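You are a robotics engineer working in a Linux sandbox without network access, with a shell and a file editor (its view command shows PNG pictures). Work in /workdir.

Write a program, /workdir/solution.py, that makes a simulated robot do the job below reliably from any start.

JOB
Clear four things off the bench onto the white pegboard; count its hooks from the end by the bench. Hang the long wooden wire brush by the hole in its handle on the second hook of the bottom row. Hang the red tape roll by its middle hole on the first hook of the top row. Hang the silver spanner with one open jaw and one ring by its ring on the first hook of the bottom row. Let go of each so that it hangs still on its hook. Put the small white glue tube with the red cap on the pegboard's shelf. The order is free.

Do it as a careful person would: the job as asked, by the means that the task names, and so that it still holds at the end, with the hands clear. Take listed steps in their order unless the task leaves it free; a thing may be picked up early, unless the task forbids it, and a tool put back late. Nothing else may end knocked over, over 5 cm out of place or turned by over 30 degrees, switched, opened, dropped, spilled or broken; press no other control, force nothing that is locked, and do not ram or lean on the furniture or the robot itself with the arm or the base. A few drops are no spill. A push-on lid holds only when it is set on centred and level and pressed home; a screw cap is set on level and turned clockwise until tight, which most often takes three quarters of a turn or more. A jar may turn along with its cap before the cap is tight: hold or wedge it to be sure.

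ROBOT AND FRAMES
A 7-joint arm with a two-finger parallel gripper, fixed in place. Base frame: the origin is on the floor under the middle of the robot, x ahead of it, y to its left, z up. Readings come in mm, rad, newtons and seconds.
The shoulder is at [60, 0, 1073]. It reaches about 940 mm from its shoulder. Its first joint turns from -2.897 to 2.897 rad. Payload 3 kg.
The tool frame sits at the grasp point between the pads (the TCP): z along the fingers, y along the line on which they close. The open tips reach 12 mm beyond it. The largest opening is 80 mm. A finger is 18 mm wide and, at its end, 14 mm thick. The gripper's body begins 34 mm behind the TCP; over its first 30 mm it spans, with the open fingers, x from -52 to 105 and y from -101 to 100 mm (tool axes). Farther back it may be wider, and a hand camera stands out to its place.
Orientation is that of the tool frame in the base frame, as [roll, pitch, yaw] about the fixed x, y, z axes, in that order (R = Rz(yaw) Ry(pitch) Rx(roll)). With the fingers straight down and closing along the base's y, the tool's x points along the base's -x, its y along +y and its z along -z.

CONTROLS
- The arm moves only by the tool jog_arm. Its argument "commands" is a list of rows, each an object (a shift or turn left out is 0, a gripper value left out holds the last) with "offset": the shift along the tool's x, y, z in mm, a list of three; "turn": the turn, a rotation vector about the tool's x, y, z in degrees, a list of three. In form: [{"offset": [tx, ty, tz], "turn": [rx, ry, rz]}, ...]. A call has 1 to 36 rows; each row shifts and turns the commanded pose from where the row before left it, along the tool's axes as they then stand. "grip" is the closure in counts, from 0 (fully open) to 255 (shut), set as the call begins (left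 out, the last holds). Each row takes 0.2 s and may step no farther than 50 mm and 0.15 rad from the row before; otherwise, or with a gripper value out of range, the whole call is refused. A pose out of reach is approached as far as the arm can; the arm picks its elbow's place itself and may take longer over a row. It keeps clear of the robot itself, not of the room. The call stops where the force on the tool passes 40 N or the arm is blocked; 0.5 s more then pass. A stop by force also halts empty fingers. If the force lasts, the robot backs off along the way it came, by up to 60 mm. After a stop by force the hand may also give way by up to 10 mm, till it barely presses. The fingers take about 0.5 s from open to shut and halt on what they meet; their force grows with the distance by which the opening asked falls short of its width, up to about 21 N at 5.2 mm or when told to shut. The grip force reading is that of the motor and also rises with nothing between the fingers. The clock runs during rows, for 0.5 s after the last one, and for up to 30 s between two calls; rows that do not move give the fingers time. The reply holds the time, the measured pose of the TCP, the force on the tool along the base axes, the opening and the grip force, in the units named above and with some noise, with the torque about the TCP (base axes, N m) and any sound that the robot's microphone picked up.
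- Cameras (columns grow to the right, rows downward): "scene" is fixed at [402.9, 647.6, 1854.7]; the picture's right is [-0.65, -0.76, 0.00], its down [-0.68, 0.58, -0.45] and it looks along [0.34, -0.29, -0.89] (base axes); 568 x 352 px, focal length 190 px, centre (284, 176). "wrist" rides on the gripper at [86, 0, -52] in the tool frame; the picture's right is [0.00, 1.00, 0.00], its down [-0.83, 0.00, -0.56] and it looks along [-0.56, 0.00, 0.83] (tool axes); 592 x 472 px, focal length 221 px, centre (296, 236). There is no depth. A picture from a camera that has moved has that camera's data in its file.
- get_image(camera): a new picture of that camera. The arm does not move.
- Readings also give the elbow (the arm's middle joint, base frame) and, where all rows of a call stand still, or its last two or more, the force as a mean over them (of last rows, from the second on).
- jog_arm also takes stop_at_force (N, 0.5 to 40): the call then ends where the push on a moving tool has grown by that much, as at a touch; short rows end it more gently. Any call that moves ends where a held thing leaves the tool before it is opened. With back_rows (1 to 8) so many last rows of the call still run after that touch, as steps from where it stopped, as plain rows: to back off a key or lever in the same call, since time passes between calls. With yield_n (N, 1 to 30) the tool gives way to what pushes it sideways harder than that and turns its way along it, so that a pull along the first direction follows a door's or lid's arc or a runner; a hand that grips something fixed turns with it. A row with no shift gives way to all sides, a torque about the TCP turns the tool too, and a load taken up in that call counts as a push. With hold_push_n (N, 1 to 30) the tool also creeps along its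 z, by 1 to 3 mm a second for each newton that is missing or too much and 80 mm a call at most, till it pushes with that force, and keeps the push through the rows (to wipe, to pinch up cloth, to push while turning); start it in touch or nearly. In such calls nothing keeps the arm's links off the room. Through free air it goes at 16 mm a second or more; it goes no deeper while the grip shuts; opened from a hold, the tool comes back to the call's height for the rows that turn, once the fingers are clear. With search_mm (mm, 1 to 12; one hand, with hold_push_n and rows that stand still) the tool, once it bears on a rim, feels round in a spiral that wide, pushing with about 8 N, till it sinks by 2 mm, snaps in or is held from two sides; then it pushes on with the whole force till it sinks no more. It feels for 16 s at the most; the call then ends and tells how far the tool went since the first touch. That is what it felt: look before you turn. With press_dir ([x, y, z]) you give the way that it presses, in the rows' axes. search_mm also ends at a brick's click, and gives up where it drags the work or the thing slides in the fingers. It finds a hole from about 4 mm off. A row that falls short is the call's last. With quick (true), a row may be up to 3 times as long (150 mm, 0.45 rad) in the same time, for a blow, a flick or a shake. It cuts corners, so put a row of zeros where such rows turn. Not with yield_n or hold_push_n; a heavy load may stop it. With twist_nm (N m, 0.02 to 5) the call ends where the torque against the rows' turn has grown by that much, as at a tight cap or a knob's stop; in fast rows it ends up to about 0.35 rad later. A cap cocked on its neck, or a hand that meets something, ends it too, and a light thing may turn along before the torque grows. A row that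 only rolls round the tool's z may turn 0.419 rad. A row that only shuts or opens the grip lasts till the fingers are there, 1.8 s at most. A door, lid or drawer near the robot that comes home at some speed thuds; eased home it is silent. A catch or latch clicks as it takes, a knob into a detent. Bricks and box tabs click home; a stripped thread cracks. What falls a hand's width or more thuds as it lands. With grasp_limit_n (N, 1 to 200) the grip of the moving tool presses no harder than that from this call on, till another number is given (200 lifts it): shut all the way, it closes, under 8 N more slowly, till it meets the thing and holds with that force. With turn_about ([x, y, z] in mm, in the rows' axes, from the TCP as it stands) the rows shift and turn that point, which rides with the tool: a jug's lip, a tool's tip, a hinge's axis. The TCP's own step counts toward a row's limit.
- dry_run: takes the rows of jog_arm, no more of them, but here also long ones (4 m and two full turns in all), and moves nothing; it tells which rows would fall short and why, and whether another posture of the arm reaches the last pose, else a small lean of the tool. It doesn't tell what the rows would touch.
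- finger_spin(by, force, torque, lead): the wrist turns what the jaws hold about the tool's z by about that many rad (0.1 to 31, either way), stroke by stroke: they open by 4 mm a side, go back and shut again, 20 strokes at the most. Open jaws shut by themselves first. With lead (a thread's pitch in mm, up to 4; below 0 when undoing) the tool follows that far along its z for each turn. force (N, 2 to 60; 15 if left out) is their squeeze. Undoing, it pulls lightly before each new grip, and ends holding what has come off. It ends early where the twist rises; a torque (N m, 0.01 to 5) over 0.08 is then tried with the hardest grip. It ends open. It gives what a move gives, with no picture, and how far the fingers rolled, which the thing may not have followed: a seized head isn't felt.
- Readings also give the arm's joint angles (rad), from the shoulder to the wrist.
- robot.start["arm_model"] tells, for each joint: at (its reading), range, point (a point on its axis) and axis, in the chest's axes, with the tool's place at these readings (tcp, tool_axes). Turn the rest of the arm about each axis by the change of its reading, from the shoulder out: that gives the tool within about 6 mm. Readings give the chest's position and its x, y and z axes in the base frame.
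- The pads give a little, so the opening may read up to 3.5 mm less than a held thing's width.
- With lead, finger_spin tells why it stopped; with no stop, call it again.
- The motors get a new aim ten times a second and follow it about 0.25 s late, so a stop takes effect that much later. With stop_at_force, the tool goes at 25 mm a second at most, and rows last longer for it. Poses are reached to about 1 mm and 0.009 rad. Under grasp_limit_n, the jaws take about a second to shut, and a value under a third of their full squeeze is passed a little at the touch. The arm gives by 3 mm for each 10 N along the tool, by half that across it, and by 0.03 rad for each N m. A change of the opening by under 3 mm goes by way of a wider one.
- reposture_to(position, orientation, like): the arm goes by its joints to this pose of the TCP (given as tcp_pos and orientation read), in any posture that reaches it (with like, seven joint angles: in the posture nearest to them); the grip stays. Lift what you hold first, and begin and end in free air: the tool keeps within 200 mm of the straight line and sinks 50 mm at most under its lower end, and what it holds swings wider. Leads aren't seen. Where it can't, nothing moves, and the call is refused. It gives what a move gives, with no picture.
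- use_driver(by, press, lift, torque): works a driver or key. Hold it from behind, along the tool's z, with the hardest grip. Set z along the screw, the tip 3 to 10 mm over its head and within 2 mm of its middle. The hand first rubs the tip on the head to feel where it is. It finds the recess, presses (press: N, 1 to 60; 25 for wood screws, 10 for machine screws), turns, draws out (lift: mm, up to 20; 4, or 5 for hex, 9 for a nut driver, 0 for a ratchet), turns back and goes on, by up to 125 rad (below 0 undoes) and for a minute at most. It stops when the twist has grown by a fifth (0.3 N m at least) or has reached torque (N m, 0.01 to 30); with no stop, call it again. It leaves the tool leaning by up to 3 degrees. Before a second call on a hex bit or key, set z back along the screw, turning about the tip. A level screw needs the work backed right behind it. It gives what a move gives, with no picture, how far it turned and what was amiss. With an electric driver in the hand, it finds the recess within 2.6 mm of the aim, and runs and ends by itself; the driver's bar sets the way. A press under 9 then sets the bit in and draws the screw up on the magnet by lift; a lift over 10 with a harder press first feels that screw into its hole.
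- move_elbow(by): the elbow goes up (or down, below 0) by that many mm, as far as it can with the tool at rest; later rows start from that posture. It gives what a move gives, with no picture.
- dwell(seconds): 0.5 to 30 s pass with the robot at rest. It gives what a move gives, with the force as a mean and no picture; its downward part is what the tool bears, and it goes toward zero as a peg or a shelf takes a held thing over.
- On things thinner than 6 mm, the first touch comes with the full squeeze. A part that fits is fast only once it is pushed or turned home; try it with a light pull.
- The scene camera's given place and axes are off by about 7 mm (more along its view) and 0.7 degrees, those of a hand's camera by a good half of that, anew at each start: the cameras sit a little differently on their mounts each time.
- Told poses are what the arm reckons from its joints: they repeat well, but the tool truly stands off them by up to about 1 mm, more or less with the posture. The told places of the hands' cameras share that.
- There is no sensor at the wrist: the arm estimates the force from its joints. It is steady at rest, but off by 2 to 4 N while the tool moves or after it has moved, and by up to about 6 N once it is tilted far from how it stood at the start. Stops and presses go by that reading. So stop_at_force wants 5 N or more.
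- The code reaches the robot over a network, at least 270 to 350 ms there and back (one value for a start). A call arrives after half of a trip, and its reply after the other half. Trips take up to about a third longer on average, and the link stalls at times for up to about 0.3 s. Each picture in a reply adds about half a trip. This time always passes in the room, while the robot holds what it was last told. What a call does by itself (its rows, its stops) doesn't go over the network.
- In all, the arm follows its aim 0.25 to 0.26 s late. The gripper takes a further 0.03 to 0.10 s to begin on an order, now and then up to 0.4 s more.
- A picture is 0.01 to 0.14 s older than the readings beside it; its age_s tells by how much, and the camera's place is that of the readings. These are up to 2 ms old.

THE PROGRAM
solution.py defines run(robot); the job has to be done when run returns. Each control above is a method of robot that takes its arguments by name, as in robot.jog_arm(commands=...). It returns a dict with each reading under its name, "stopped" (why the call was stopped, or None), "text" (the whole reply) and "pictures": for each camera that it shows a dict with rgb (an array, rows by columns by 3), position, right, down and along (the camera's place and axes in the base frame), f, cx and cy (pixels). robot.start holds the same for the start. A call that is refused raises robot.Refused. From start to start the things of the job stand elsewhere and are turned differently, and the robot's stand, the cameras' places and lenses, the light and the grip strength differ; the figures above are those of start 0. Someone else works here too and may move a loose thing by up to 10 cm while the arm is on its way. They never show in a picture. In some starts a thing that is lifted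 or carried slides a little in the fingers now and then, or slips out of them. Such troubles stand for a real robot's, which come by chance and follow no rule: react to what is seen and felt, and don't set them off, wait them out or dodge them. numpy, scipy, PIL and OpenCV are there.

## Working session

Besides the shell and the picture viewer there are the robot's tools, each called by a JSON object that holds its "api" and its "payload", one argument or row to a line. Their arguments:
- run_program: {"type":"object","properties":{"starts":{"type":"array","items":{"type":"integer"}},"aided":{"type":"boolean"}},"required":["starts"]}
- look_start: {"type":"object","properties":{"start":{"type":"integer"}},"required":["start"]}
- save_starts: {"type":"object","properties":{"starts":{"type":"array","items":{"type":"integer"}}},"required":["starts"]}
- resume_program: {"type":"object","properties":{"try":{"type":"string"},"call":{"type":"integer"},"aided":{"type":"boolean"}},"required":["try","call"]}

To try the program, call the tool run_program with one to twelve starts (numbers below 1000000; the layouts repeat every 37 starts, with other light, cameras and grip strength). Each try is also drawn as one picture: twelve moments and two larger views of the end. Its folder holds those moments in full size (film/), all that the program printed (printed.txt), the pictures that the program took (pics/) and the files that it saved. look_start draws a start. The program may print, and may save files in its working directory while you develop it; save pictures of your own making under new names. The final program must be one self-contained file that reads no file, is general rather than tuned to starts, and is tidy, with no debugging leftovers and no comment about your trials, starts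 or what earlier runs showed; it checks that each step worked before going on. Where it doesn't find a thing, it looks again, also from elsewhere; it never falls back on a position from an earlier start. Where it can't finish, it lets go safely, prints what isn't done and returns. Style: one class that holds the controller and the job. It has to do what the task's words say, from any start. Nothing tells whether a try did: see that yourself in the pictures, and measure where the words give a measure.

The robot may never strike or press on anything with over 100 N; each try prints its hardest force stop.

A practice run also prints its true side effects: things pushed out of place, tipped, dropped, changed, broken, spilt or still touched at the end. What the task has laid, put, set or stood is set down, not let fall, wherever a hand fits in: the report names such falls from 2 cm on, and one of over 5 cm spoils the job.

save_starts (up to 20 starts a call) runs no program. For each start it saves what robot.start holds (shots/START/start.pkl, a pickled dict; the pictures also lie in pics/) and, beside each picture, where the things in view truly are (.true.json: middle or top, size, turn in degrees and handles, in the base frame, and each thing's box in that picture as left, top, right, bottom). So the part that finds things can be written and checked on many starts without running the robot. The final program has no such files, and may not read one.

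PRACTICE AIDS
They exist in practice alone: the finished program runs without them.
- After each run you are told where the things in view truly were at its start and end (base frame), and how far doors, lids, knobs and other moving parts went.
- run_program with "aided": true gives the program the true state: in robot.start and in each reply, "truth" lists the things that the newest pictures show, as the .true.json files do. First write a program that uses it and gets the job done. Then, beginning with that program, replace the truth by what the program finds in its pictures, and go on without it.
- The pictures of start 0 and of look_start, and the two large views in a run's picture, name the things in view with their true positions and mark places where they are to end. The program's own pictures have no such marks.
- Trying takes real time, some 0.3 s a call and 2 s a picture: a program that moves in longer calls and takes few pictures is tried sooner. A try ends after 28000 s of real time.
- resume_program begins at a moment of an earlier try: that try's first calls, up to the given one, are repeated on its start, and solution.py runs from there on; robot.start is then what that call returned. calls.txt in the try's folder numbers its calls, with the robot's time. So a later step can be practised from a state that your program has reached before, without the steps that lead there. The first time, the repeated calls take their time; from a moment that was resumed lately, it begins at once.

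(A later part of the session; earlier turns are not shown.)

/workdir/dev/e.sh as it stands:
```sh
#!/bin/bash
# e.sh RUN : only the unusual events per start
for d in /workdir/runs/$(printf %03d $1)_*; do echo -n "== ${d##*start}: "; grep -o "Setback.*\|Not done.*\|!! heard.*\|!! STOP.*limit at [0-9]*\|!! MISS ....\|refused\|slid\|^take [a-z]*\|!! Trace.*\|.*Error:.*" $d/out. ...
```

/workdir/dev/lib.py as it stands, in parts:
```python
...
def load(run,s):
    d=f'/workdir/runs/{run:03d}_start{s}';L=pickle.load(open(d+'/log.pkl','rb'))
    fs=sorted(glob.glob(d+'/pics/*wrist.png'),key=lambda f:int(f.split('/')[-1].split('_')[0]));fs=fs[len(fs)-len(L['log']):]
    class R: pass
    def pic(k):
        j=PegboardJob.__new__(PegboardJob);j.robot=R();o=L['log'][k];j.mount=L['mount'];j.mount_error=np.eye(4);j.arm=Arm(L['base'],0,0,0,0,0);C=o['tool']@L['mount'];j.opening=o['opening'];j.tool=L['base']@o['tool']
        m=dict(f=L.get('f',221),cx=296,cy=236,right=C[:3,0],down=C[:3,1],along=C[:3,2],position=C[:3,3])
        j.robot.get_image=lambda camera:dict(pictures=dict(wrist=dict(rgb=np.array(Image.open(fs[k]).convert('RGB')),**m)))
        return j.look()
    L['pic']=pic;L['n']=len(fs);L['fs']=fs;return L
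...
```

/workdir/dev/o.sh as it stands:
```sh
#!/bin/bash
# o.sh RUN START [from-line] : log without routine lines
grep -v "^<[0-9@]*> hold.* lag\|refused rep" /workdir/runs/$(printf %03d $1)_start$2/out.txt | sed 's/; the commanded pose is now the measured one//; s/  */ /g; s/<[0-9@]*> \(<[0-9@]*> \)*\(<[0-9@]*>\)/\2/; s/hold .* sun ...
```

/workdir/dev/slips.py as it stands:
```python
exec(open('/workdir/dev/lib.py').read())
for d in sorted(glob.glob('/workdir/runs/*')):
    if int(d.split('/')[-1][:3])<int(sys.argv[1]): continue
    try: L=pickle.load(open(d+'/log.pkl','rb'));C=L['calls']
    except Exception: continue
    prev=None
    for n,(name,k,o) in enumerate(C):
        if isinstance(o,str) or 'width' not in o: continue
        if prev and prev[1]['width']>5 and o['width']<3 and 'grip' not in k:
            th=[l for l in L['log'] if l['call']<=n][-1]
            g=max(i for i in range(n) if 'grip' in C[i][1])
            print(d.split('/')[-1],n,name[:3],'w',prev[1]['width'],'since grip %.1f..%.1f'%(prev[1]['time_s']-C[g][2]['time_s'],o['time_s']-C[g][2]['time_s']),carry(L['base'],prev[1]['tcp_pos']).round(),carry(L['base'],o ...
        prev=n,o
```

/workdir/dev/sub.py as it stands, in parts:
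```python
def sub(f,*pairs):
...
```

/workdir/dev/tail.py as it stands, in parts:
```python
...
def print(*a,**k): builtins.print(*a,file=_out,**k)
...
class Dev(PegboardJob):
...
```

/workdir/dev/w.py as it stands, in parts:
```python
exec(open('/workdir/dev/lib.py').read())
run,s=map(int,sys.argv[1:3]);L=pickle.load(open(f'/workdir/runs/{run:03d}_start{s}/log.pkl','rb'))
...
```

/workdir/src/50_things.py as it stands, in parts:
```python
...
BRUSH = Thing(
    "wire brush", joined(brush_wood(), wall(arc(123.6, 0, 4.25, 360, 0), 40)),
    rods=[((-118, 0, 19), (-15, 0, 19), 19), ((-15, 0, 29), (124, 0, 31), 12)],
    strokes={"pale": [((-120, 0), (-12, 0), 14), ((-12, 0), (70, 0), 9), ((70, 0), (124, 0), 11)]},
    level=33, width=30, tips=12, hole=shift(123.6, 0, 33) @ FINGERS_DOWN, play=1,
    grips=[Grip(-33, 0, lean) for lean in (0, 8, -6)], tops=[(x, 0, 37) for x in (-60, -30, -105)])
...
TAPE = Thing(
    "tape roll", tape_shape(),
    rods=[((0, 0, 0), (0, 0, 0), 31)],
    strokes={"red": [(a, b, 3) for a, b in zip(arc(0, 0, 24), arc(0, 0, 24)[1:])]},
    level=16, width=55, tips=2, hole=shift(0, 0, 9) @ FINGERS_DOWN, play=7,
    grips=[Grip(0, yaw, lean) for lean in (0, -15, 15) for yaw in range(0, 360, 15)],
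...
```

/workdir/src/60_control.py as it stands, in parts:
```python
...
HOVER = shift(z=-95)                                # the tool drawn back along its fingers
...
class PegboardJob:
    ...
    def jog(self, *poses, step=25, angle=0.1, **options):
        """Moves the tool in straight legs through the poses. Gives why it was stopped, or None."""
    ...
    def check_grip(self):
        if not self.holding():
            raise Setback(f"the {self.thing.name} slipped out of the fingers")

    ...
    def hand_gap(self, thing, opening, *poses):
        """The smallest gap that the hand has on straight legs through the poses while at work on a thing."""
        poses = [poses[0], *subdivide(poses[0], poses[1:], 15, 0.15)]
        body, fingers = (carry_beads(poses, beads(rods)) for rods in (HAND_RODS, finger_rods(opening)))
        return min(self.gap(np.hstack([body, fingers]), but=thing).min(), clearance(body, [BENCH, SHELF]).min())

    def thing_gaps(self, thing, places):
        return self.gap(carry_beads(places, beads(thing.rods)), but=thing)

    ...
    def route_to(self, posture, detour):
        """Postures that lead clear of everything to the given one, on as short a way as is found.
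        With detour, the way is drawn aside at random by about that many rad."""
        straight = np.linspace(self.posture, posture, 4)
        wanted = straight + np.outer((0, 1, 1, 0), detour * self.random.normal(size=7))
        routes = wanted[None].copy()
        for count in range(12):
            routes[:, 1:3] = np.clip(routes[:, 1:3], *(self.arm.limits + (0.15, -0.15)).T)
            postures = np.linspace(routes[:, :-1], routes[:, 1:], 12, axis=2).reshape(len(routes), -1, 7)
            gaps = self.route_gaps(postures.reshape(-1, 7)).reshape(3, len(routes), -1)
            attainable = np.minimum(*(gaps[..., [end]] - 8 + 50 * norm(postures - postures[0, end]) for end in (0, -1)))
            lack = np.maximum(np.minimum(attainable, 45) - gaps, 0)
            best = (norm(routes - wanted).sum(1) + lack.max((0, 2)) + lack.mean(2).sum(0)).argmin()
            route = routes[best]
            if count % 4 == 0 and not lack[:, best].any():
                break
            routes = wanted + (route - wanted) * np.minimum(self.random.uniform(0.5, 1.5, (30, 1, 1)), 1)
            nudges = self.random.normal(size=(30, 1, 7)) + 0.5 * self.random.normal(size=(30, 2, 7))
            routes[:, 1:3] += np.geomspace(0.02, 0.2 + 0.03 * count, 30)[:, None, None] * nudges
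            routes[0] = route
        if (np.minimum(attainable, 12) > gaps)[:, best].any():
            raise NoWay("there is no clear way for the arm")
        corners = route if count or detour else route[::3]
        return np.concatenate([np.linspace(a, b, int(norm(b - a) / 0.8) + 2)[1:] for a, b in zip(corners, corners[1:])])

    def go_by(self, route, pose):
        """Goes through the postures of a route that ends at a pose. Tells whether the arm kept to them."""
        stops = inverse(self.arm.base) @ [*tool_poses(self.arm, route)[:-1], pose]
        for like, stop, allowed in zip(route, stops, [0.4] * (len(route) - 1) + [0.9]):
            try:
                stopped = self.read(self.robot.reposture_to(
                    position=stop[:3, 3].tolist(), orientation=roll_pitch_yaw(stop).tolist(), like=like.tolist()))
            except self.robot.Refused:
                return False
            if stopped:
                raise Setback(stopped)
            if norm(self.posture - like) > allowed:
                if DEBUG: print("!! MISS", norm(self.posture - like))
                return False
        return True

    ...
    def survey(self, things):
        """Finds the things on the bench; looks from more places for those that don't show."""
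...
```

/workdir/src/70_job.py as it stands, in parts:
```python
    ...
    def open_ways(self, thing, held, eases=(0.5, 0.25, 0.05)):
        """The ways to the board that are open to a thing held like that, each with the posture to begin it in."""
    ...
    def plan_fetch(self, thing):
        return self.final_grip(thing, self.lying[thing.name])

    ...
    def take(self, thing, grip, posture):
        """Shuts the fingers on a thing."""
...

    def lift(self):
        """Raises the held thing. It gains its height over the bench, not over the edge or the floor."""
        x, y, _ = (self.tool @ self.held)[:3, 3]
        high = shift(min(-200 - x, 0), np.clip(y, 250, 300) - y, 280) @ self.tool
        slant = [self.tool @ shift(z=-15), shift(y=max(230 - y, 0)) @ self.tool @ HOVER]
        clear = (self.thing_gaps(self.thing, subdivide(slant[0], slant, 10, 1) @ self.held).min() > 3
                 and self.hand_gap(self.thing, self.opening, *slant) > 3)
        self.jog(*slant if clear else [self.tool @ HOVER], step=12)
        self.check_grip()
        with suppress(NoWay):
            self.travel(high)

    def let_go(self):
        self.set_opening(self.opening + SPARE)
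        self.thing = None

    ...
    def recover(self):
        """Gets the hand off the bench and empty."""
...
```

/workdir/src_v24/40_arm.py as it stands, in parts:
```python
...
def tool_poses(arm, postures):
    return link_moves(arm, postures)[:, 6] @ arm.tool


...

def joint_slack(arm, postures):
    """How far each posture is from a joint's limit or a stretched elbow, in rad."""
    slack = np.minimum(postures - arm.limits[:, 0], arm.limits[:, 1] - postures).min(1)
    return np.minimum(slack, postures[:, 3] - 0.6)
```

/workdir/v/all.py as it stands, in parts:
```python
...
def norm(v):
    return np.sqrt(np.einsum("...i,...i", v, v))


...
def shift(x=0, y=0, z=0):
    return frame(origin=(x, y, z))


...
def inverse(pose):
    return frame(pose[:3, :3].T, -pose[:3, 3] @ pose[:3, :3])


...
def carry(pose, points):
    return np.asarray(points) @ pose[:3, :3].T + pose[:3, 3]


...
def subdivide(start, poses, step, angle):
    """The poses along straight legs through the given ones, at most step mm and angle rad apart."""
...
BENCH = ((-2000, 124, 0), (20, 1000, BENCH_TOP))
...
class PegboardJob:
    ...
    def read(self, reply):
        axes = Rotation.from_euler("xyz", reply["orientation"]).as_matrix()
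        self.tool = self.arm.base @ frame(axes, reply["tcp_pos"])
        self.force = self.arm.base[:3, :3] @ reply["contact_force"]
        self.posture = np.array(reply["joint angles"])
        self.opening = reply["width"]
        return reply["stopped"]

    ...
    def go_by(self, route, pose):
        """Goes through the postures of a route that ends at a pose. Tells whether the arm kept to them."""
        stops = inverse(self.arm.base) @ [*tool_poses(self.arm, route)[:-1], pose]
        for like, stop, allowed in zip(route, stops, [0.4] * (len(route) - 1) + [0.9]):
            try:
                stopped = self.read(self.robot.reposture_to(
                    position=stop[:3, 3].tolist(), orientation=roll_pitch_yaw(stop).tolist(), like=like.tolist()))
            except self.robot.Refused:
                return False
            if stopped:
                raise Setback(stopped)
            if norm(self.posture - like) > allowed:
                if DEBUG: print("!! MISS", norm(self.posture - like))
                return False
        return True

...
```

{"api": "run_program", "payload": {
  "starts": [33,35,36,38,43,44,49,57,61,64,65,68],
  "aided": true
}}

```text
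start 33: the program ran to its end; ended at 537 s after 331 calls; force stops 0; side effects: none; picture: runs/027_start33/film.png
truly, at the start (base frame, mm): wire brush middle [349.0, 592.0, 840.0], turned 104.0 degrees; bottom second pegboard hook top [709.0, -86.0, 1303.0], turned -90.0 degrees; insulating tape roll middle [523.0, 591.0, 829.0], turned -44.0 degrees; top left pegboard hook top [703.0, 168.0, 1507.0], turned -90.0 degrees; spanner middle [685.0, 585.0, 824.0], turned 31.0 degrees; bottom left pegboard hook top [726.0, 168.0, 1302.0], turned -90.0 degrees; glue tube middle [118.0, 576.0, 826.0], turned -52.0 degrees; pegboard shelf top [710.0, -200.0, 1108.0], turned -90.0 degrees
truly, at the end (base frame, mm): wire brush middle [661.0, -87.0, 1181.0], turned -179.0 degrees; bottom second pegboard hook top [709.0, -86.0, 1303.0], turned -90.0 degrees; insulating tape roll middle [695.0, 168.0, 1489.0], turned 90.0 degrees; top left pegboard hook top [703.0, 168.0, 1507.0], turned -90.0 degrees; spanner middle [722.0, 179.0, 1220.0], turned -167.0 degrees; bottom left pegboard hook top [726.0, 168.0, 1302.0], turned -90.0 degrees; glue tube middle [709.0, -226.0, 1114.0], turned 180.0 degrees; pegboard shelf top [710.0, -200.0, 1108.0], turned -90.0 degrees
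truly, parts that move: magnifier lens turns from 0 (shut) to 55 (open) degrees: 0 at the start, 0 to 0 on the way, 0 at the end

start 35: the program ran to its end; ended at 492 s after 306 calls; force stops 0; side effects: none; picture: runs/027_start35/film.png
truly, at the start (base frame, mm): wire brush middle [214.0, 619.0, 840.0], turned -12.0 degrees; bottom second pegboard hook top [759.0, -86.0, 1303.0], turned -90.0 degrees; insulating tape roll middle [395.0, 623.0, 829.0], turned -167.0 degrees; top left pegboard hook top [753.0, 168.0, 1507.0], turned -90.0 degrees; spanner middle [549.0, 623.0, 824.0], turned 7.0 degrees; bottom left pegboard hook top [776.0, 168.0, 1302.0], turned -90.0 degrees; glue tube middle [437.0, 390.0, 826.0], turned -2.0 degrees; pegboard shelf top [760.0, -200.0, 1108.0], turned -90.0 degrees
truly, at the end (base frame, mm): wire brush middle [711.0, -86.0, 1181.0], turned -180.0 degrees; bottom second pegboard hook top [759.0, -86.0, 1303.0], turned -90.0 degrees; insulating tape roll middle [745.0, 169.0, 1489.0], turned 92.0 degrees; top left pegboard hook top [753.0, 168.0, 1507.0], turned -90.0 degrees; spanner middle [772.0, 178.0, 1220.0], turned -160.0 degrees; bottom left pegboard hook top [776.0, 168.0, 1302.0], turned -90.0 degrees; glue tube middle [760.0, -226.0, 1114.0], turned -180.0 degrees; pegboard shelf top [760.0, -200.0, 1108.0], turned -90.0 degrees
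truly, parts that move: magnifier lens turns from 0 (shut) to 55 (open) degrees: 0 at the start, 0 to 0 on the way, 0 at the end

start 36: the program ran to its end; ended at 524 s after 327 calls; force stops 0; side effects: none; picture: runs/027_start36/film.png
truly, at the start (base frame, mm): wire brush middle [209.0, 541.0, 840.0], turned 8.0 degrees; bottom second pegboard hook top [659.0, -86.0, 1303.0], turned -90.0 degrees; insulating tape roll middle [510.0, 547.0, 829.0], turned 136.0 degrees; top left pegboard hook top [653.0, 168.0, 1507.0], turned -90.0 degrees; spanner middle [400.0, 386.0, 824.0], turned -177.0 degrees; bottom left pegboard hook top [676.0, 168.0, 1302.0], turned -90.0 degrees; glue tube middle [222.0, 630.0, 826.0], turned 18.0 degrees; pegboard shelf top [660.0, -200.0, 1108.0], turned -90.0 degrees
truly, at the end (base frame, mm): wire brush middle [611.0, -86.0, 1181.0], turned 180.0 degrees; bottom second pegboard hook top [659.0, -86.0, 1303.0], turned -90.0 degrees; insulating tape roll middle [645.0, 168.0, 1489.0], turned 94.0 degrees; top left pegboard hook top [653.0, 168.0, 1507.0], turned -90.0 degrees; spanner middle [672.0, 179.0, 1220.0], turned -167.0 degrees; bottom left pegboard hook top [676.0, 168.0, 1302.0], turned -90.0 degrees; glue tube middle [674.0, -226.0, 1114.0], turned -180.0 degrees; pegboard shelf top [660.0, -200.0, 1108.0], turned -90.0 degrees

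start 38: the program ran to its end; ended at 475 s after 299 calls; force stops 0; side effects: none; picture: runs/027_start38/film.png
truly, at the start (base frame, mm): wire brush middle [284.0, 495.0, 840.0], turned 32.0 degrees; bottom second pegboard hook top [659.0, -36.0, 1303.0], turned -90.0 degrees; insulating tape roll middle [460.0, 664.0, 829.0], turned -54.0 degrees; top left pegboard hook top [653.0, 218.0, 1507.0], turned -90.0 degrees; spanner middle [604.0, 476.0, 824.0], turned -26.0 degrees; bottom left pegboard hook top [676.0, 218.0, 1302.0], turned -90.0 degrees; glue tube middle [177.0, 635.0, 826.0], turned -114.0 degrees; pegboard shelf top [660.0, -150.0, 1108.0], turned -90.0 degrees
truly, at the end (base frame, mm): wire brush middle [611.0, -38.0, 1181.0], turned -178.0 degrees; bottom second pegboard hook top [659.0, -36.0, 1303.0], turned -90.0 degrees; insulating tape roll middle [646.0, 218.0, 1489.0], turned 88.0 degrees; top left pegboard hook top [653.0, 218.0, 1507.0], turned -90.0 degrees; spanner middle [672.0, 228.0, 1220.0], turned -159.0 degrees; bottom left pegboard hook top [676.0, 218.0, 1302.0], turned -90.0 degrees; glue tube middle [660.0, -176.0, 1114.0], turned -180.0 degrees; pegboard shelf top [660.0, -150.0, 1108.0], turned -90.0 degrees
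truly, parts that move: magnifier lens turns from 0 (shut) to 55 (open) degrees: 0 at the start, 0 to 0 on the way, 0 at the end

start 43: the program ran to its end; ended at 497 s after 316 calls; force stops 0; side effects: none; picture: runs/027_start43/film.png
truly, at the start (base frame, mm): wire brush middle [159.0, 525.0, 840.0], turned 70.0 degrees; bottom second pegboard hook top [659.0, -36.0, 1303.0], turned -90.0 degrees; insulating tape roll middle [470.0, 606.0, 829.0], turned 21.0 degrees; top left pegboard hook top [653.0, 218.0, 1507.0], turned -90.0 degrees; spanner middle [673.0, 592.0, 824.0], turned 56.0 degrees; bottom left pegboard hook top [676.0, 218.0, 1302.0], turned -90.0 degrees; glue tube middle [267.0, 629.0, 826.0], turned -53.0 degrees; pegboard shelf top [660.0, -150.0, 1108.0], turned -90.0 degrees
truly, at the end (base frame, mm): wire brush middle [611.0, -37.0, 1181.0], turned -179.0 degrees; bottom second pegboard hook top [659.0, -36.0, 1303.0], turned -90.0 degrees; insulating tape roll middle [645.0, 218.0, 1489.0], turned 79.0 degrees; top left pegboard hook top [653.0, 218.0, 1507.0], turned -90.0 degrees; spanner middle [672.0, 229.0, 1220.0], turned -166.0 degrees; bottom left pegboard hook top [676.0, 218.0, 1302.0], turned -90.0 degrees; glue tube middle [658.0, -175.0, 1114.0], turned 180.0 degrees; pegboard shelf top [660.0, -150.0, 1108.0], turned -90.0 degrees
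truly, parts that move: magnifier lens turns from 0 (shut) to 55 (open) degrees: 0 at the start, 0 to 0 on the way, 0 at the end

start 44: the program ran to its end; ended at 479 s after 300 calls; force stops 0; side effects: none; picture: runs/027_start44/film.png
truly, at the start (base frame, mm): wire brush middle [1.0, 557.0, 840.0], turned 98.0 degrees; bottom second pegboard hook top [559.0, -36.0, 1303.0], turned -90.0 degrees; insulating tape roll middle [377.0, 676.0, 829.0], turned 68.0 degrees; top left pegboard hook top [553.0, 218.0, 1507.0], turned -90.0 degrees; spanner middle [548.0, 688.0, 824.0], turned -126.0 degrees; bottom left pegboard hook top [576.0, 218.0, 1302.0], turned -90.0 degrees; glue tube middle [124.0, 609.0, 826.0], turned 65.0 degrees; pegboard shelf top [560.0, -150.0, 1108.0], turned -90.0 degrees
truly, at the end (base frame, mm): wire brush middle [511.0, -31.0, 1181.0], turned 173.0 degrees; bottom second pegboard hook top [559.0, -36.0, 1303.0], turned -90.0 degrees; insulating tape roll middle [546.0, 218.0, 1489.0], turned -178.0 degrees; top left pegboard hook top [553.0, 218.0, 1507.0], turned -90.0 degrees; spanner middle [573.0, 229.0, 1220.0], turned -171.0 degrees; bottom left pegboard hook top [576.0, 218.0, 1302.0], turned -90.0 degrees; glue tube middle [557.0, -176.0, 1114.0], turned 180.0 degrees; pegboard shelf top [560.0, -150.0, 1108.0], turned -90.0 degrees
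truly, parts that move: magnifier lens turns from 0 (shut) to 55 (open) degrees: 0 at the start, 0 to 0 on the way, 0 at the end

start 49: the program ran to its end; ended at 555 s after 335 calls; force stops 0; side effects: none; picture: runs/027_start49/film.png
truly, at the start (base frame, mm): wire brush middle [246.0, 485.0, 840.0], turned -122.0 degrees; bottom second pegboard hook top [709.0, -86.0, 1303.0], turned -90.0 degrees; insulating tape roll middle [510.0, 556.0, 829.0], turned -179.0 degrees; top left pegboard hook top [703.0, 168.0, 1507.0], turned -90.0 degrees; spanner middle [616.0, 618.0, 824.0], turned -60.0 degrees; bottom left pegboard hook top [726.0, 168.0, 1302.0], turned -90.0 degrees; glue tube middle [394.0, 570.0, 826.0], turned 132.0 degrees; pegboard shelf top [710.0, -200.0, 1108.0], turned -90.0 degrees
truly, at the end (base frame, mm): wire brush middle [661.0, -86.0, 1181.0], turned -179.0 degrees; bottom second pegboard hook top [709.0, -86.0, 1303.0], turned -90.0 degrees; insulating tape roll middle [695.0, 168.0, 1489.0], turned -87.0 degrees; top left pegboard hook top [703.0, 168.0, 1507.0], turned -90.0 degrees; spanner middle [723.0, 178.0, 1220.0], turned -161.0 degrees; bottom left pegboard hook top [726.0, 168.0, 1302.0], turned -90.0 degrees; glue tube middle [707.0, -226.0, 1114.0], turned -179.0 degrees; pegboard shelf top [710.0, -200.0, 1108.0], turned -90.0 degrees

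start 57: the program ran to its end; ended at 490 s after 304 calls; force stops 0; side effects: none; picture: runs/027_start57/film.png
truly, at the start (base frame, mm): wire brush middle [347.0, 540.0, 840.0], turned -179.0 degrees; bottom second pegboard hook top [709.0, -36.0, 1303.0], turned -90.0 degrees; insulating tape roll middle [529.0, 596.0, 829.0], turned -88.0 degrees; top left pegboard hook top [703.0, 218.0, 1507.0], turned -90.0 degrees; spanner middle [683.0, 593.0, 824.0], turned 11.0 degrees; bottom left pegboard hook top [726.0, 218.0, 1302.0], turned -90.0 degrees; glue tube middle [59.0, 513.0, 826.0], turned 178.0 degrees; pegboard shelf top [710.0, -150.0, 1108.0], turned -90.0 degrees
truly, at the end (base frame, mm): wire brush middle [661.0, -38.0, 1181.0], turned -178.0 degrees; bottom second pegboard hook top [709.0, -36.0, 1303.0], turned -90.0 degrees; insulating tape roll middle [695.0, 218.0, 1489.0], turned -91.0 degrees; top left pegboard hook top [703.0, 218.0, 1507.0], turned -90.0 degrees; spanner middle [722.0, 229.0, 1220.0], turned -166.0 degrees; bottom left pegboard hook top [726.0, 218.0, 1302.0], turned -90.0 degrees; glue tube middle [702.0, -176.0, 1114.0], turned 0.0 degrees; pegboard shelf top [710.0, -150.0, 1108.0], turned -90.0 degrees

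start 61: the program ran to its end; ended at 629 s after 379 calls; force stops 0; side effects: none; picture: runs/027_start61/film.png
truly, at the start (base frame, mm): wire brush middle [445.0, 209.0, 840.0], turned 99.0 degrees; bottom second pegboard hook top [441.0, -633.0, 1303.0], turned -135.0 degrees; insulating tape roll middle [706.0, 0.0, 829.0], turned 97.0 degrees; top left pegboard hook top [616.0, -448.0, 1507.0], turned -135.0 degrees; spanner middle [821.0, -282.0, 824.0], turned -132.0 degrees; bottom left pegboard hook top [632.0, -465.0, 1302.0], turned -135.0 degrees; glue tube middle [722.0, 109.0, 826.0], turned 154.0 degrees; pegboard shelf top [361.0, -715.0, 1108.0], turned -135.0 degrees
truly, at the end (base frame, mm): wire brush middle [407.0, -598.0, 1181.0], turned 135.0 degrees; bottom second pegboard hook top [441.0, -633.0, 1303.0], turned -135.0 degrees; insulating tape roll middle [610.0, -443.0, 1489.0], turned -133.0 degrees; top left pegboard hook top [616.0, -448.0, 1507.0], turned -135.0 degrees; spanner middle [637.0, -456.0, 1220.0], turned 155.0 degrees; bottom left pegboard hook top [632.0, -465.0, 1302.0], turned -135.0 degrees; glue tube middle [338.0, -729.0, 1114.0], turned 135.0 degrees; pegboard shelf top [361.0, -715.0, 1108.0], turned -135.0 degrees
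truly, parts that move: magnifier lens turns from 0 (shut) to 55 (open) degrees: 0 at the start, 0 to 0 on the way, 0 at the end; stripper handle turns from 0 (shut) to 22 (open) degrees: -0 at the start, -0 to -0 on the way, -0 at the end

start 64: the program ran to its end; ended at 499 s after 320 calls; force stops 0; side effects: none; picture: runs/027_start64/film.png
truly, at the start (base frame, mm): wire brush middle [442.0, 284.0, 840.0], turned -110.0 degrees; bottom second pegboard hook top [476.0, -597.0, 1303.0], turned -135.0 degrees; insulating tape roll middle [808.0, 70.0, 829.0], turned 160.0 degrees; top left pegboard hook top [651.0, -413.0, 1507.0], turned -135.0 degrees; spanner middle [808.0, -144.0, 824.0], turned 10.0 degrees; bottom left pegboard hook top [668.0, -430.0, 1302.0], turned -135.0 degrees; glue tube middle [648.0, 177.0, 826.0], turned 49.0 degrees; pegboard shelf top [396.0, -679.0, 1108.0], turned -135.0 degrees
truly, at the end (base frame, mm): wire brush middle [443.0, -563.0, 1181.0], turned 135.0 degrees; bottom second pegboard hook top [476.0, -597.0, 1303.0], turned -135.0 degrees; insulating tape roll middle [645.0, -407.0, 1489.0], turned -126.0 degrees; top left pegboard hook top [651.0, -413.0, 1507.0], turned -135.0 degrees; spanner middle [672.0, -419.0, 1220.0], turned 151.0 degrees; bottom left pegboard hook top [668.0, -430.0, 1302.0], turned -135.0 degrees; glue tube middle [375.0, -695.0, 1114.0], turned 135.0 degrees; pegboard shelf top [396.0, -679.0, 1108.0], turned -135.0 degrees
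truly, parts that move: magnifier lens turns from 0 (shut) to 55 (open) degrees: 0 at the start, 0 to 0 on the way, 0 at the end

start 65: the program ran to its end; ended at 587 s after 374 calls; force stops 0; side effects: none; picture: runs/027_start65/film.png
truly, at the start (base frame, mm): wire brush middle [177.0, 434.0, 840.0], turned 2.0 degrees; bottom second pegboard hook top [709.0, -136.0, 1303.0], turned -90.0 degrees; insulating tape roll middle [520.0, 547.0, 829.0], turned 65.0 degrees; top left pegboard hook top [703.0, 118.0, 1507.0], turned -90.0 degrees; spanner middle [673.0, 547.0, 824.0], turned 73.0 degrees; bottom left pegboard hook top [726.0, 118.0, 1302.0], turned -90.0 degrees; glue tube middle [134.0, 519.0, 826.0], turned 18.0 degrees; pegboard shelf top [710.0, -250.0, 1108.0], turned -90.0 degrees
truly, at the end (base frame, mm): wire brush middle [661.0, -137.0, 1181.0], turned -180.0 degrees; bottom second pegboard hook top [709.0, -136.0, 1303.0], turned -90.0 degrees; insulating tape roll middle [695.0, 118.0, 1489.0], turned -95.0 degrees; top left pegboard hook top [703.0, 118.0, 1507.0], turned -90.0 degrees; spanner middle [722.0, 128.0, 1220.0], turned -159.0 degrees; bottom left pegboard hook top [726.0, 118.0, 1302.0], turned -90.0 degrees; glue tube middle [710.0, -276.0, 1114.0], turned 180.0 degrees; pegboard shelf top [710.0, -250.0, 1108.0], turned -90.0 degrees

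start 68: the program ran to its end; ended at 531 s after 334 calls; force stops 0; side effects: none; picture: runs/027_start68/film.png
truly, at the start (base frame, mm): wire brush middle [508.0, 313.0, 840.0], turned -67.0 degrees; bottom second pegboard hook top [441.0, -562.0, 1303.0], turned -135.0 degrees; insulating tape roll middle [779.0, 93.0, 829.0], turned -16.0 degrees; top left pegboard hook top [616.0, -378.0, 1507.0], turned -135.0 degrees; spanner middle [890.0, -97.0, 824.0], turned -162.0 degrees; bottom left pegboard hook top [632.0, -394.0, 1302.0], turned -135.0 degrees; glue tube middle [713.0, 119.0, 826.0], turned 45.0 degrees; pegboard shelf top [361.0, -644.0, 1108.0], turned -135.0 degrees
truly, at the end (base frame, mm): wire brush middle [406.0, -529.0, 1181.0], turned 136.0 degrees; bottom second pegboard hook top [441.0, -562.0, 1303.0], turned -135.0 degrees; insulating tape roll middle [611.0, -373.0, 1489.0], turned 48.0 degrees; top left pegboard hook top [616.0, -378.0, 1507.0], turned -135.0 degrees; spanner middle [637.0, -385.0, 1220.0], turned 156.0 degrees; bottom left pegboard hook top [632.0, -394.0, 1302.0], turned -135.0 degrees; glue tube middle [335.0, -654.0, 1114.0], turned -45.0 degrees; pegboard shelf top [361.0, -644.0, 1108.0], turned -135.0 degrees
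truly, parts that move: magnifier lens turns from 0 (shut) to 55 (open) degrees: 0 at the start, 0 to 0 on the way, 0 at the end; stripper handle turns from 0 (shut) to 22 (open) degrees: -0 at the start, -0 to -0 on the way, -0 at the end
```

```bash
cd /workdir && dev/e.sh 27; python dev/slips.py 27
```

```text
== 33: gl|thud|LEFT|gl|ta|wi|sp|slid|sp|
== 35: gl|ta|wi|sp|slid|sp|
== 36: refused|gl|ta|Setback: the tape roll slipped out of the fingers|ta|wi|sp|slid|sp|
== 38: gl|ta|wi|sp|slid|sp|
== 43: gl|ta|wi|Setback: the wire brush slipped out of the fingers|wi|sp|slid|sp|
== 44: gl|ta|wi|sp|slid|sp|
== 49: gl|ta|MOVED|ta|wi|sp|slid|sp|
== 57: gl|ta|wi|sp|slid|sp|
== 61: gl|!! MISS 0.71|!! MISS 0.42|ta|wi|sp|sp|slid|sp|
== 64: gl|ta|wi|sp|slid|sp|
== 65: gl|ta|Setback: the tape roll slipped out of the fingers|ta|wi|MOVED|wi|thud|LEFT|wi|sp|slid|sp|
== 68: gl|ta|wi|sp|MOVED|sp|slid|sp|
027_start33 78 rep w 18.2 since grip 6.8..9.8 [-640.  293. 1116.] [-343.  150. 1159.]
027_start36 119 jog w 55.1 since grip 0.0..3.3 [-199.  302.  834.] [-200.  301.  928.]
027_start43 157 jog w 29.6 since grip 0.0..2.4 [-539.  261.  845.] [-540.  261.  916.]
027_start65 115 jog w 54.6 since grip 0.0..2.3 [-239.  353.  835.] [-240.  354.  900.]
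027_start65 212 rep w 29.6 since grip 5.7..8.3 [-609.  251. 1125.] [-519.  194. 1195.]
```

```bash
cd /workdir && python - <<'E'
import sys;sys.argv=['']
exec(open('/workdir/dev/lib.py').read())
R=[]
for d in sorted(glob.glob('/workdir/runs/02[67]*')):
    C=pickle.load(open(d+'/log.pkl','rb'))['calls']
    for a,b in zip(C,C[1:]):
        if a[0]==b[0]=='reposture_to' and not isinstance(a[2],str) and not isinstance(b[2],str):
            R.append((norm(np.subtract(a[2]['tcp_pos'],b[2]['tcp_pos'])),abs(np.subtract(a[2]['joint angles'],b[2]['joint angles'])).max(),b[2]['time_s']-a[2]['time_s']))
R=np.array(R)
for lo in range(0,550,75):
    k=(R[:,0]>=lo)&(R[:,0]<lo+75)
    if k.any(): print(lo,k.sum(),R[k].mean(0),R[k,2].min())
E
W=200 dev/o.sh 27 61 | grep -A4 "take spanner" | head -12
```

```text
0 459 [51.43  0.45  1.67] 1.1999999999999957
75 993 [111.23   0.43   1.71] 1.2000000000000028
150 289 [182.41   0.41   1.79] 1.299999999999983
225 148 [257.12   0.41   1.91] 1.4000000000000057
300 35 [325.28   0.42   2.04] 1.5
375 5 [417.14   0.45   2.32] 1.599999999999966
450 1 [469.49   0.57   2.  ] 2.0
take spanner [-29.2 185.91] [ 45.85 -5.93 -24.16 -0.24 -0.19 -1.79] <59@271> still span 0.79 [ 0.96 -0.95 0.07] <60@273> still span 0.73 [ 0.15 -1.8 -0.03] 
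down [0.15 0.06 0.85] [ 0.42 -1.27 -1.6 ] <63@289> spanner 0.84/0.80 0.80/0.60 
take spanner [-121.99 199.61] [ -8. 0. -13.1 0. 0. 0. ] <64@296> still span 0.7 [-1.54 -0.06 0.04] <65@298> still span 0.6 [ 0.61 -0.63 0.01] 
down [-0.18 -0.19 -0.1 ] [ 0.35 -1.34 0.4 ] shut 13.1 [-0.14 -1.56 -1.2 ]
slid 13.1
<68@317> spanner 0.55/0.94 0.48/0.60 
take spanner [-201.22 139.63] [32. 0. -2. 0. 0. 0.] <69@322> still span 0.7 [-0.22 0.17 -0.03] <70@324> still span 0.71 [-0.52 0.63 -0.13] 
down [ 0.53 -0.68 -0.5 ] [ 0.42 0.28 -1.2 ] shut 12.4 [ 0. 0. -1.3]
<84@361> sunk spanner -0.24317158522888604
<85@364> shows spanner 0.73 [ 0.77 0.71 -2.51 0.07 -0.01 0. ]
<86@375> red 310
```

```bash
cd /workdir && python - <<'E'
exec(open('dev/sub.py').read())
sub('src/70_job.py',("    def lift(self):","    def let_go(self):"),'''    def lift(self):
        """Raises the held thing; one at the bench's edge is drawn in over the bench on its way up."""
        inwards = shift(y=max(BENCH[0][1] + 100 - (self.tool @ self.held)[1, 3], 0))
        slant = [self.tool @ shift(z=-15), inwards @ self.tool @ HOVER]
        clear = (self.thing_gaps(self.thing, subdivide(slant[0], slant, 10, 1) @ self.held).min() > 3
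                 and self.hand_gap(self.thing, self.opening, *slant) > 3)
        self.jog(*(slant if clear else [self.tool @ HOVER]), step=12)
        self.check_grip()

''')
sub('src/60_control.py',("        corners = route if count","    def go_by"),'''        return route if count or detour else route[::3]

''',("        stops = inverse(self.arm.base) @ [*tool_poses(self.arm, route)","            try:"),'''        postures = stages(self.arm, route, 110 if self.thing else 300)      # short stages keep a load from swinging
        stops = inverse(self.arm.base) @ [*tool_poses(self.arm, postures)[:-1], pose]
        for like, stop, allowed in zip(postures, stops, [0.4] * (len(stops) - 1) + [0.9]):
''')
sub('src/40_arm.py',"def joint_slack(",'''def stages(arm, route, stride):
    """The postures along a route, about as far apart as the tool's stride allows."""
    postures = []
    for a, b in zip(route, route[1:]):
        length = norm(np.diff(tool_poses(arm, np.linspace(a, b, 8))[:, :3, 3], axis=0)).sum()
        postures += list(np.linspace(a, b, int(max(norm(b - a) / 0.8, length / stride)) + 2)[1:])
    return np.array(postures)


def joint_slack(''')
E
cat > dev/x_drop.py <<'E'
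def clear_bench(s):
    rng=np.random.default_rng(int(abs(s.arm.base[0,3])*1e4)%9999)
    things=[BRUSH,TAPE]
    for rep in range(3):
      s.survey(things)
      T={th.name:t for th in things for l in s.log[-3:] for t in l['truth'] if th.name in t['name'] and 'double' not in t['name']}
      things=[th for th in things if th.name in T and min(T[th.name]['tilt'],180-T[th.name]['tilt'] if th is TAPE else 99)<10]
      print('\nSTATE',rep,[(n,carry(s.arm.base,t['centre']).round().tolist(),t['tilt']) for n,t in T.items()],list(s.lying))
      if rep==2 or not things: break
      for th in things:
       try:
        plan=th.name in s.lying and s.plan_fetch(th)
        if not plan: continue
        s.take(th,*plan);s.lift()
        way,q=next(s.open_ways(th,s.held));P=stages(s.arm,s.route_to(q,0),25);Tp=tool_poses(s.arm,P)@s.held
        n=np.argmax(Tp[:,1,3]<190);k=int(rng.uniform(.4,1)*n)
        s.go_by(np.array([s.posture,P[k]]),tool_poses(s.arm,P[[k]])[0]);print('\nDROP',th.name,Tp[k,:3,3],Tp[k,2,:3])
        s.let_go()
       except Setback as e: print(e);s.recover()
Dev.clear_bench=clear_bench
E
dev/mk.sh dev/tail.py dev/x_drop.py
```

```text
(no output)
```

{"api": "run_program", "payload": {
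  "starts": [5,20,21,31,33,35,36,29],
  "aided": true
}}

```text
start 5: the program ran to its end; ended at 182 s after 114 calls; force stops 0; side effects: none; picture: runs/028_start5/film.png
truly, at the start (base frame, mm): wire brush middle [50.0, 500.0, 840.0], turned 122.0 degrees; bottom second pegboard hook top [659.0, -136.0, 1303.0], turned -90.0 degrees; insulating tape roll middle [262.0, 560.0, 829.0], turned 176.0 degrees; top left pegboard hook top [653.0, 118.0, 1507.0], turned -90.0 degrees; spanner middle [669.0, 564.0, 824.0], turned 65.0 degrees; bottom left pegboard hook top [676.0, 118.0, 1302.0], turned -90.0 degrees; glue tube middle [175.0, 489.0, 826.0], turned 62.0 degrees; pegboard shelf top [660.0, -250.0, 1108.0], turned -90.0 degrees
truly, at the end (base frame, mm): wire brush middle [362.0, 495.0, 839.0], turned 134.0 degrees; bottom second pegboard hook top [659.0, -136.0, 1303.0], turned -90.0 degrees; insulating tape roll middle [262.0, 560.0, 829.0], turned 176.0 degrees; top left pegboard hook top [653.0, 118.0, 1507.0], turned -90.0 degrees; spanner middle [669.0, 564.0, 824.0], turned 65.0 degrees; bottom left pegboard hook top [676.0, 118.0, 1302.0], turned -90.0 degrees; glue tube middle [160.0, 467.0, 826.0], turned 60.0 degrees; pegboard shelf top [660.0, -250.0, 1108.0], turned -90.0 degrees; throttle connector middle [135.0, 706.0, 825.0], turned 22.0 degrees; wire name flag middle [121.0, 743.0, 827.0], turned 23.0 degrees; charge connector middle [163.0, 738.0, 826.0], turned 45.0 degrees; blue lock wire middle [127.0, 770.0, 833.0]; red lock wire middle [128.0, 774.0, 832.0]; key switch connector middle [173.0, 760.0, 824.0], turned 79.0 degrees; brake connector middle [171.0, 778.0, 825.0], turned 108.0 degrees
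truly, parts that move: magnifier lens turns from 0 (shut) to 55 (open) degrees: 0 at the start, 0 to 0 on the way, 0 at the end

start 20: the program ran to its end; ended at 204 s after 128 calls; force stops 0; side effects: wire brush was dropped, not set down; red tape was dropped, not set down; picture: runs/028_start20/film.png
truly, at the start (base frame, mm): wire brush middle [347.0, 540.0, 840.0], turned -179.0 degrees; bottom second pegboard hook top [709.0, -36.0, 1303.0], turned -90.0 degrees; insulating tape roll middle [529.0, 596.0, 829.0], turned -88.0 degrees; top left pegboard hook top [703.0, 218.0, 1507.0], turned -90.0 degrees; spanner middle [683.0, 593.0, 824.0], turned 11.0 degrees; bottom left pegboard hook top [726.0, 218.0, 1302.0], turned -90.0 degrees; glue tube middle [59.0, 513.0, 826.0], turned 178.0 degrees; pegboard shelf top [710.0, -150.0, 1108.0], turned -90.0 degrees
truly, at the end (base frame, mm): wire brush middle [448.0, 499.0, 840.0], turned -177.0 degrees; bottom second pegboard hook top [709.0, -36.0, 1303.0], turned -90.0 degrees; insulating tape roll middle [585.0, 590.0, 834.0], turned -50.0 degrees; top left pegboard hook top [703.0, 218.0, 1507.0], turned -90.0 degrees; spanner middle [684.0, 593.0, 824.0], turned 11.0 degrees; bottom left pegboard hook top [726.0, 218.0, 1302.0], turned -90.0 degrees; glue tube middle [59.0, 513.0, 826.0], turned 178.0 degrees; pegboard shelf top [710.0, -150.0, 1108.0], turned -90.0 degrees; throttle connector middle [185.0, 806.0, 825.0], turned 22.0 degrees; wire name flag middle [171.0, 843.0, 827.0], turned 23.0 degrees; charge connector middle [213.0, 838.0, 826.0], turned 45.0 degrees; blue lock wire middle [177.0, 870.0, 833.0]; key switch connector middle [223.0, 860.0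, 824.0], turned 79.0 degrees; brake connector middle [221.0, 878.0, 825.0], turned 108.0 degrees
truly, parts that move: magnifier lens turns from 0 (shut) to 55 (open) degrees: 0 at the start, 0 to 0 on the way, 0 at the end

start 21: the program ran to its end; ended at 239 s after 144 calls; force stops 0; side effects: red tape was dropped, not set down; wire brush was dropped, not set down; picture: runs/028_start21/film.png
truly, at the start (base frame, mm): wire brush middle [278.0, 716.0, 840.0], turned -93.0 degrees; bottom second pegboard hook top [659.0, -36.0, 1303.0], turned -90.0 degrees; insulating tape roll middle [378.0, 684.0, 829.0], turned -121.0 degrees; top left pegboard hook top [653.0, 218.0, 1507.0], turned -90.0 degrees; spanner middle [552.0, 482.0, 824.0], turned -174.0 degrees; bottom left pegboard hook top [676.0, 218.0, 1302.0], turned -90.0 degrees; glue tube middle [188.0, 609.0, 826.0], turned -51.0 degrees; pegboard shelf top [660.0, -150.0, 1108.0], turned -90.0 degrees
truly, at the end (base frame, mm): wire brush middle [571.0, 496.0, 847.0], turned -116.0 degrees; bottom second pegboard hook top [659.0, -36.0, 1303.0], turned -90.0 degrees; insulating tape roll middle [623.0, 466.0, 834.0], turned 111.0 degrees; top left pegboard hook top [653.0, 218.0, 1507.0], turned -90.0 degrees; spanner middle [551.0, 484.0, 824.0], turned -175.0 degrees; bottom left pegboard hook top [676.0, 218.0, 1302.0], turned -90.0 degrees; glue tube middle [188.0, 609.0, 826.0], turned -51.0 degrees; pegboard shelf top [660.0, -150.0, 1108.0], turned -90.0 degrees; throttle connector middle [135.0, 806.0, 825.0], turned 22.0 degrees; wire name flag middle [121.0, 843.0, 827.0], turned 23.0 degrees; charge connector middle [163.0, 838.0, 826.0], turned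 45.0 degrees; blue lock wire middle [127.0, 870.0, 833.0]; key switch connector middle [173.0, 860.0, 824.0], turned 79.0 degrees; brake connector middle [171.0, 878.0, 825.0], turned 108.0 degrees

start 31: the program ran to its end; ended at 227 s after 139 calls; force stops 0; side effects: red tape was dropped, not set down; wire brush was dropped, not set down; picture: runs/028_start31/film.png
truly, at the start (base frame, mm): wire brush middle [508.0, 313.0, 840.0], turned -67.0 degrees; bottom second pegboard hook top [441.0, -562.0, 1303.0], turned -135.0 degrees; insulating tape roll middle [779.0, 93.0, 829.0], turned -16.0 degrees; top left pegboard hook top [616.0, -378.0, 1507.0], turned -135.0 degrees; spanner middle [890.0, -97.0, 824.0], turned -162.0 degrees; bottom left pegboard hook top [632.0, -394.0, 1302.0], turned -135.0 degrees; glue tube middle [713.0, 119.0, 826.0], turned 45.0 degrees; pegboard shelf top [361.0, -644.0, 1108.0], turned -135.0 degrees
truly, at the end (base frame, mm): wire brush middle [660.0, -83.0, 840.0], turned 19.0 degrees; bottom second pegboard hook top [441.0, -562.0, 1303.0], turned -135.0 degrees; insulating tape roll middle [804.0, -74.0, 829.0], turned 166.0 degrees; top left pegboard hook top [616.0, -378.0, 1507.0], turned -135.0 degrees; spanner middle [890.0, -97.0, 824.0], turned -162.0 degrees; bottom left pegboard hook top [632.0, -394.0, 1302.0], turned -135.0 degrees; glue tube middle [720.0, 122.0, 826.0], turned 51.0 degrees; pegboard shelf top [361.0, -644.0, 1108.0], turned -135.0 degrees; throttle connector middle [666.0, 404.0, 825.0], turned -23.0 degrees; wire name flag middle [681.0, 439.0, 827.0], turned -22.0 degrees; charge connector middle [708.0, 407.0, 826.0], turned 0.0 degrees; blue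 lock wire middle [705.0, 455.0, 833.0]; red lock wire middle [708.0, 456.0, 832.0]; key switch connector middle [731.0, 415.0, 824.0], turned 34.0 degrees; brake connector middle [742.0, 429.0, 825.0], turned 63.0 degrees
truly, parts that move: magnifier lens turns from 0 (shut) to 55 (open) degrees: 0 at the start, 0 to 0 on the way, 0 at the end; stripper handle turns from 0 (shut) to 22 (open) degrees: -0 at the start, -0 to -0 on the way, -0 at the end

start 33: the program ran to its end; ended at 214 s after 133 calls; force stops 0; side effects: red tape was dropped, not set down; wire brush was dropped, not set down; picture: runs/028_start33/film.png
truly, at the start (base frame, mm): wire brush middle [349.0, 592.0, 840.0], turned 104.0 degrees; bottom second pegboard hook top [709.0, -86.0, 1303.0], turned -90.0 degrees; insulating tape roll middle [523.0, 591.0, 829.0], turned -44.0 degrees; top left pegboard hook top [703.0, 168.0, 1507.0], turned -90.0 degrees; spanner middle [685.0, 585.0, 824.0], turned 31.0 degrees; bottom left pegboard hook top [726.0, 168.0, 1302.0], turned -90.0 degrees; glue tube middle [118.0, 576.0, 826.0], turned -52.0 degrees; pegboard shelf top [710.0, -200.0, 1108.0], turned -90.0 degrees
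truly, at the end (base frame, mm): wire brush middle [570.0, 538.0, 840.0], turned 117.0 degrees; bottom second pegboard hook top [709.0, -86.0, 1303.0], turned -90.0 degrees; insulating tape roll middle [605.0, 593.0, 829.0], turned 2.0 degrees; top left pegboard hook top [703.0, 168.0, 1507.0], turned -90.0 degrees; spanner middle [685.0, 585.0, 824.0], turned 31.0 degrees; bottom left pegboard hook top [726.0, 168.0, 1302.0], turned -90.0 degrees; glue tube middle [118.0, 576.0, 826.0], turned -52.0 degrees; pegboard shelf top [710.0, -200.0, 1108.0], turned -90.0 degrees; throttle connector middle [185.0, 756.0, 825.0], turned 22.0 degrees; wire name flag middle [171.0, 793.0, 827.0], turned 23.0 degrees; charge connector middle [213.0, 788.0, 826.0], turned 45.0 degrees; blue lock wire middle [177.0, 820.0, 833.0]; red lock wire middle [178.0, 824.0, 832.0]; key switch connector middle [223.0, 810.0, 824.0], turned 79.0 degrees; brake connector middle [221.0, 828.0, 825.0], turned 108.0 degrees
truly, parts that move: magnifier lens turns from 0 (shut) to 55 (open) degrees: 0 at the start, 0 to 0 on the way, 0 at the end

start 35: the program ran to its end; ended at 254 s after 156 calls; force stops 0; side effects: red tape on the floor; wire brush was dropped, not set down; red tape was dropped, not set down; picture: runs/028_start35/film.png
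truly, at the start (base frame, mm): wire brush middle [214.0, 619.0, 840.0], turned -12.0 degrees; bottom second pegboard hook top [759.0, -86.0, 1303.0], turned -90.0 degrees; insulating tape roll middle [395.0, 623.0, 829.0], turned -167.0 degrees; top left pegboard hook top [753.0, 168.0, 1507.0], turned -90.0 degrees; spanner middle [549.0, 623.0, 824.0], turned 7.0 degrees; bottom left pegboard hook top [776.0, 168.0, 1302.0], turned -90.0 degrees; glue tube middle [437.0, 390.0, 826.0], turned -2.0 degrees; pegboard shelf top [760.0, -200.0, 1108.0], turned -90.0 degrees
truly, at the end (base frame, mm): wire brush middle [635.0, 402.0, 840.0], turned 62.0 degrees; bottom second pegboard hook top [759.0, -86.0, 1303.0], turned -90.0 degrees; top left pegboard hook top [753.0, 168.0, 1507.0], turned -90.0 degrees; spanner middle [549.0, 623.0, 824.0], turned 7.0 degrees; bottom left pegboard hook top [776.0, 168.0, 1302.0], turned -90.0 degrees; glue tube middle [437.0, 390.0, 826.0], turned -2.0 degrees; pegboard shelf top [760.0, -200.0, 1108.0], turned -90.0 degrees; magnifier lens middle [750.0, 749.0, 1149.0], turned to 0.0 degrees (shut 0.0, open 55.0)
truly, parts that move: magnifier lens turns from 0 (shut) to 55 (open) degrees: 0 at the start, 0 to 0 on the way, 0 at the end

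start 36: the program ran to its end; ended at 229 s after 142 calls; force stops 0; side effects: none; picture: runs/028_start36/film.png
truly, at the start (base frame, mm): wire brush middle [209.0, 541.0, 840.0], turned 8.0 degrees; bottom second pegboard hook top [659.0, -86.0, 1303.0], turned -90.0 degrees; insulating tape roll middle [510.0, 547.0, 829.0], turned 136.0 degrees; top left pegboard hook top [653.0, 168.0, 1507.0], turned -90.0 degrees; spanner middle [400.0, 386.0, 824.0], turned -177.0 degrees; bottom left pegboard hook top [676.0, 168.0, 1302.0], turned -90.0 degrees; glue tube middle [222.0, 630.0, 826.0], turned 18.0 degrees; pegboard shelf top [660.0, -200.0, 1108.0], turned -90.0 degrees
truly, at the end (base frame, mm): wire brush middle [229.0, 462.0, 840.0], turned 21.0 degrees; bottom second pegboard hook top [659.0, -86.0, 1303.0], turned -90.0 degrees; insulating tape roll middle [702.0, 496.0, 829.0], turned 55.0 degrees; top left pegboard hook top [653.0, 168.0, 1507.0], turned -90.0 degrees; spanner middle [400.0, 386.0, 824.0], turned -177.0 degrees; bottom left pegboard hook top [676.0, 168.0, 1302.0], turned -90.0 degrees; glue tube middle [222.0, 630.0, 826.0], turned 18.0 degrees; pegboard shelf top [660.0, -200.0, 1108.0], turned -90.0 degrees; throttle connector middle [135.0, 756.0, 825.0], turned 22.0 degrees; wire name flag middle [121.0, 793.0, 827.0], turned 23.0 degrees; charge connector middle [163.0, 788.0, 826.0], turned 45.0 degrees; key switch connector middle [173.0, 810.0, 824.0], turned 79.0 degrees; brake connector middle [171.0, 828.0, 825.0], turned 108.0 degrees
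truly, parts that move: stripper handle turns from 0 (shut) to 22 (open) degrees: -0 at the start, -0 to -0 on the way, -0 at the end

start 29: the program ran to its end; ended at 206 s after 133 calls; force stops 0; side effects: red tape was dropped, not set down; wire brush was dropped, not set down; picture: runs/028_start29/film.png
truly, at the start (base frame, mm): wire brush middle [148.0, 578.0, 840.0], turned -105.0 degrees; bottom second pegboard hook top [709.0, -86.0, 1303.0], turned -90.0 degrees; insulating tape roll middle [557.0, 628.0, 829.0], turned 87.0 degrees; top left pegboard hook top [703.0, 168.0, 1507.0], turned -90.0 degrees; spanner middle [687.0, 501.0, 824.0], turned 125.0 degrees; bottom left pegboard hook top [726.0, 168.0, 1302.0], turned -90.0 degrees; glue tube middle [377.0, 497.0, 826.0], turned 28.0 degrees; pegboard shelf top [710.0, -200.0, 1108.0], turned -90.0 degrees
truly, at the end (base frame, mm): wire brush middle [398.0, 462.0, 840.0], turned -119.0 degrees; bottom second pegboard hook top [709.0, -86.0, 1303.0], turned -90.0 degrees; insulating tape roll middle [748.0, 668.0, 829.0], turned 84.0 degrees; top left pegboard hook top [703.0, 168.0, 1507.0], turned -90.0 degrees; spanner middle [687.0, 501.0, 824.0], turned 125.0 degrees; bottom left pegboard hook top [726.0, 168.0, 1302.0], turned -90.0 degrees; glue tube middle [577.0, 584.0, 826.0], turned 36.0 degrees; pegboard shelf top [710.0, -200.0, 1108.0], turned -90.0 degrees; throttle connector middle [185.0, 756.0, 825.0], turned 22.0 degrees; wire name flag middle [171.0, 793.0, 827.0], turned 23.0 degrees; charge connector middle [213.0, 788.0, 826.0], turned 45.0 degrees; blue lock wire middle [177.0, 820.0, 833.0]; red lock wire middle [178.0, 824.0,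 832.0]; key switch connector middle [223.0, 810.0, 824.0], turned 79.0 degrees; brake connector middle [221.0, 828.0, 825.0], turned 108.0 degrees
truly, parts that move: magnifier lens turns from 0 (shut) to 55 (open) degrees: 0 at the start, 0 to 0 on the way, 0 at the end
```

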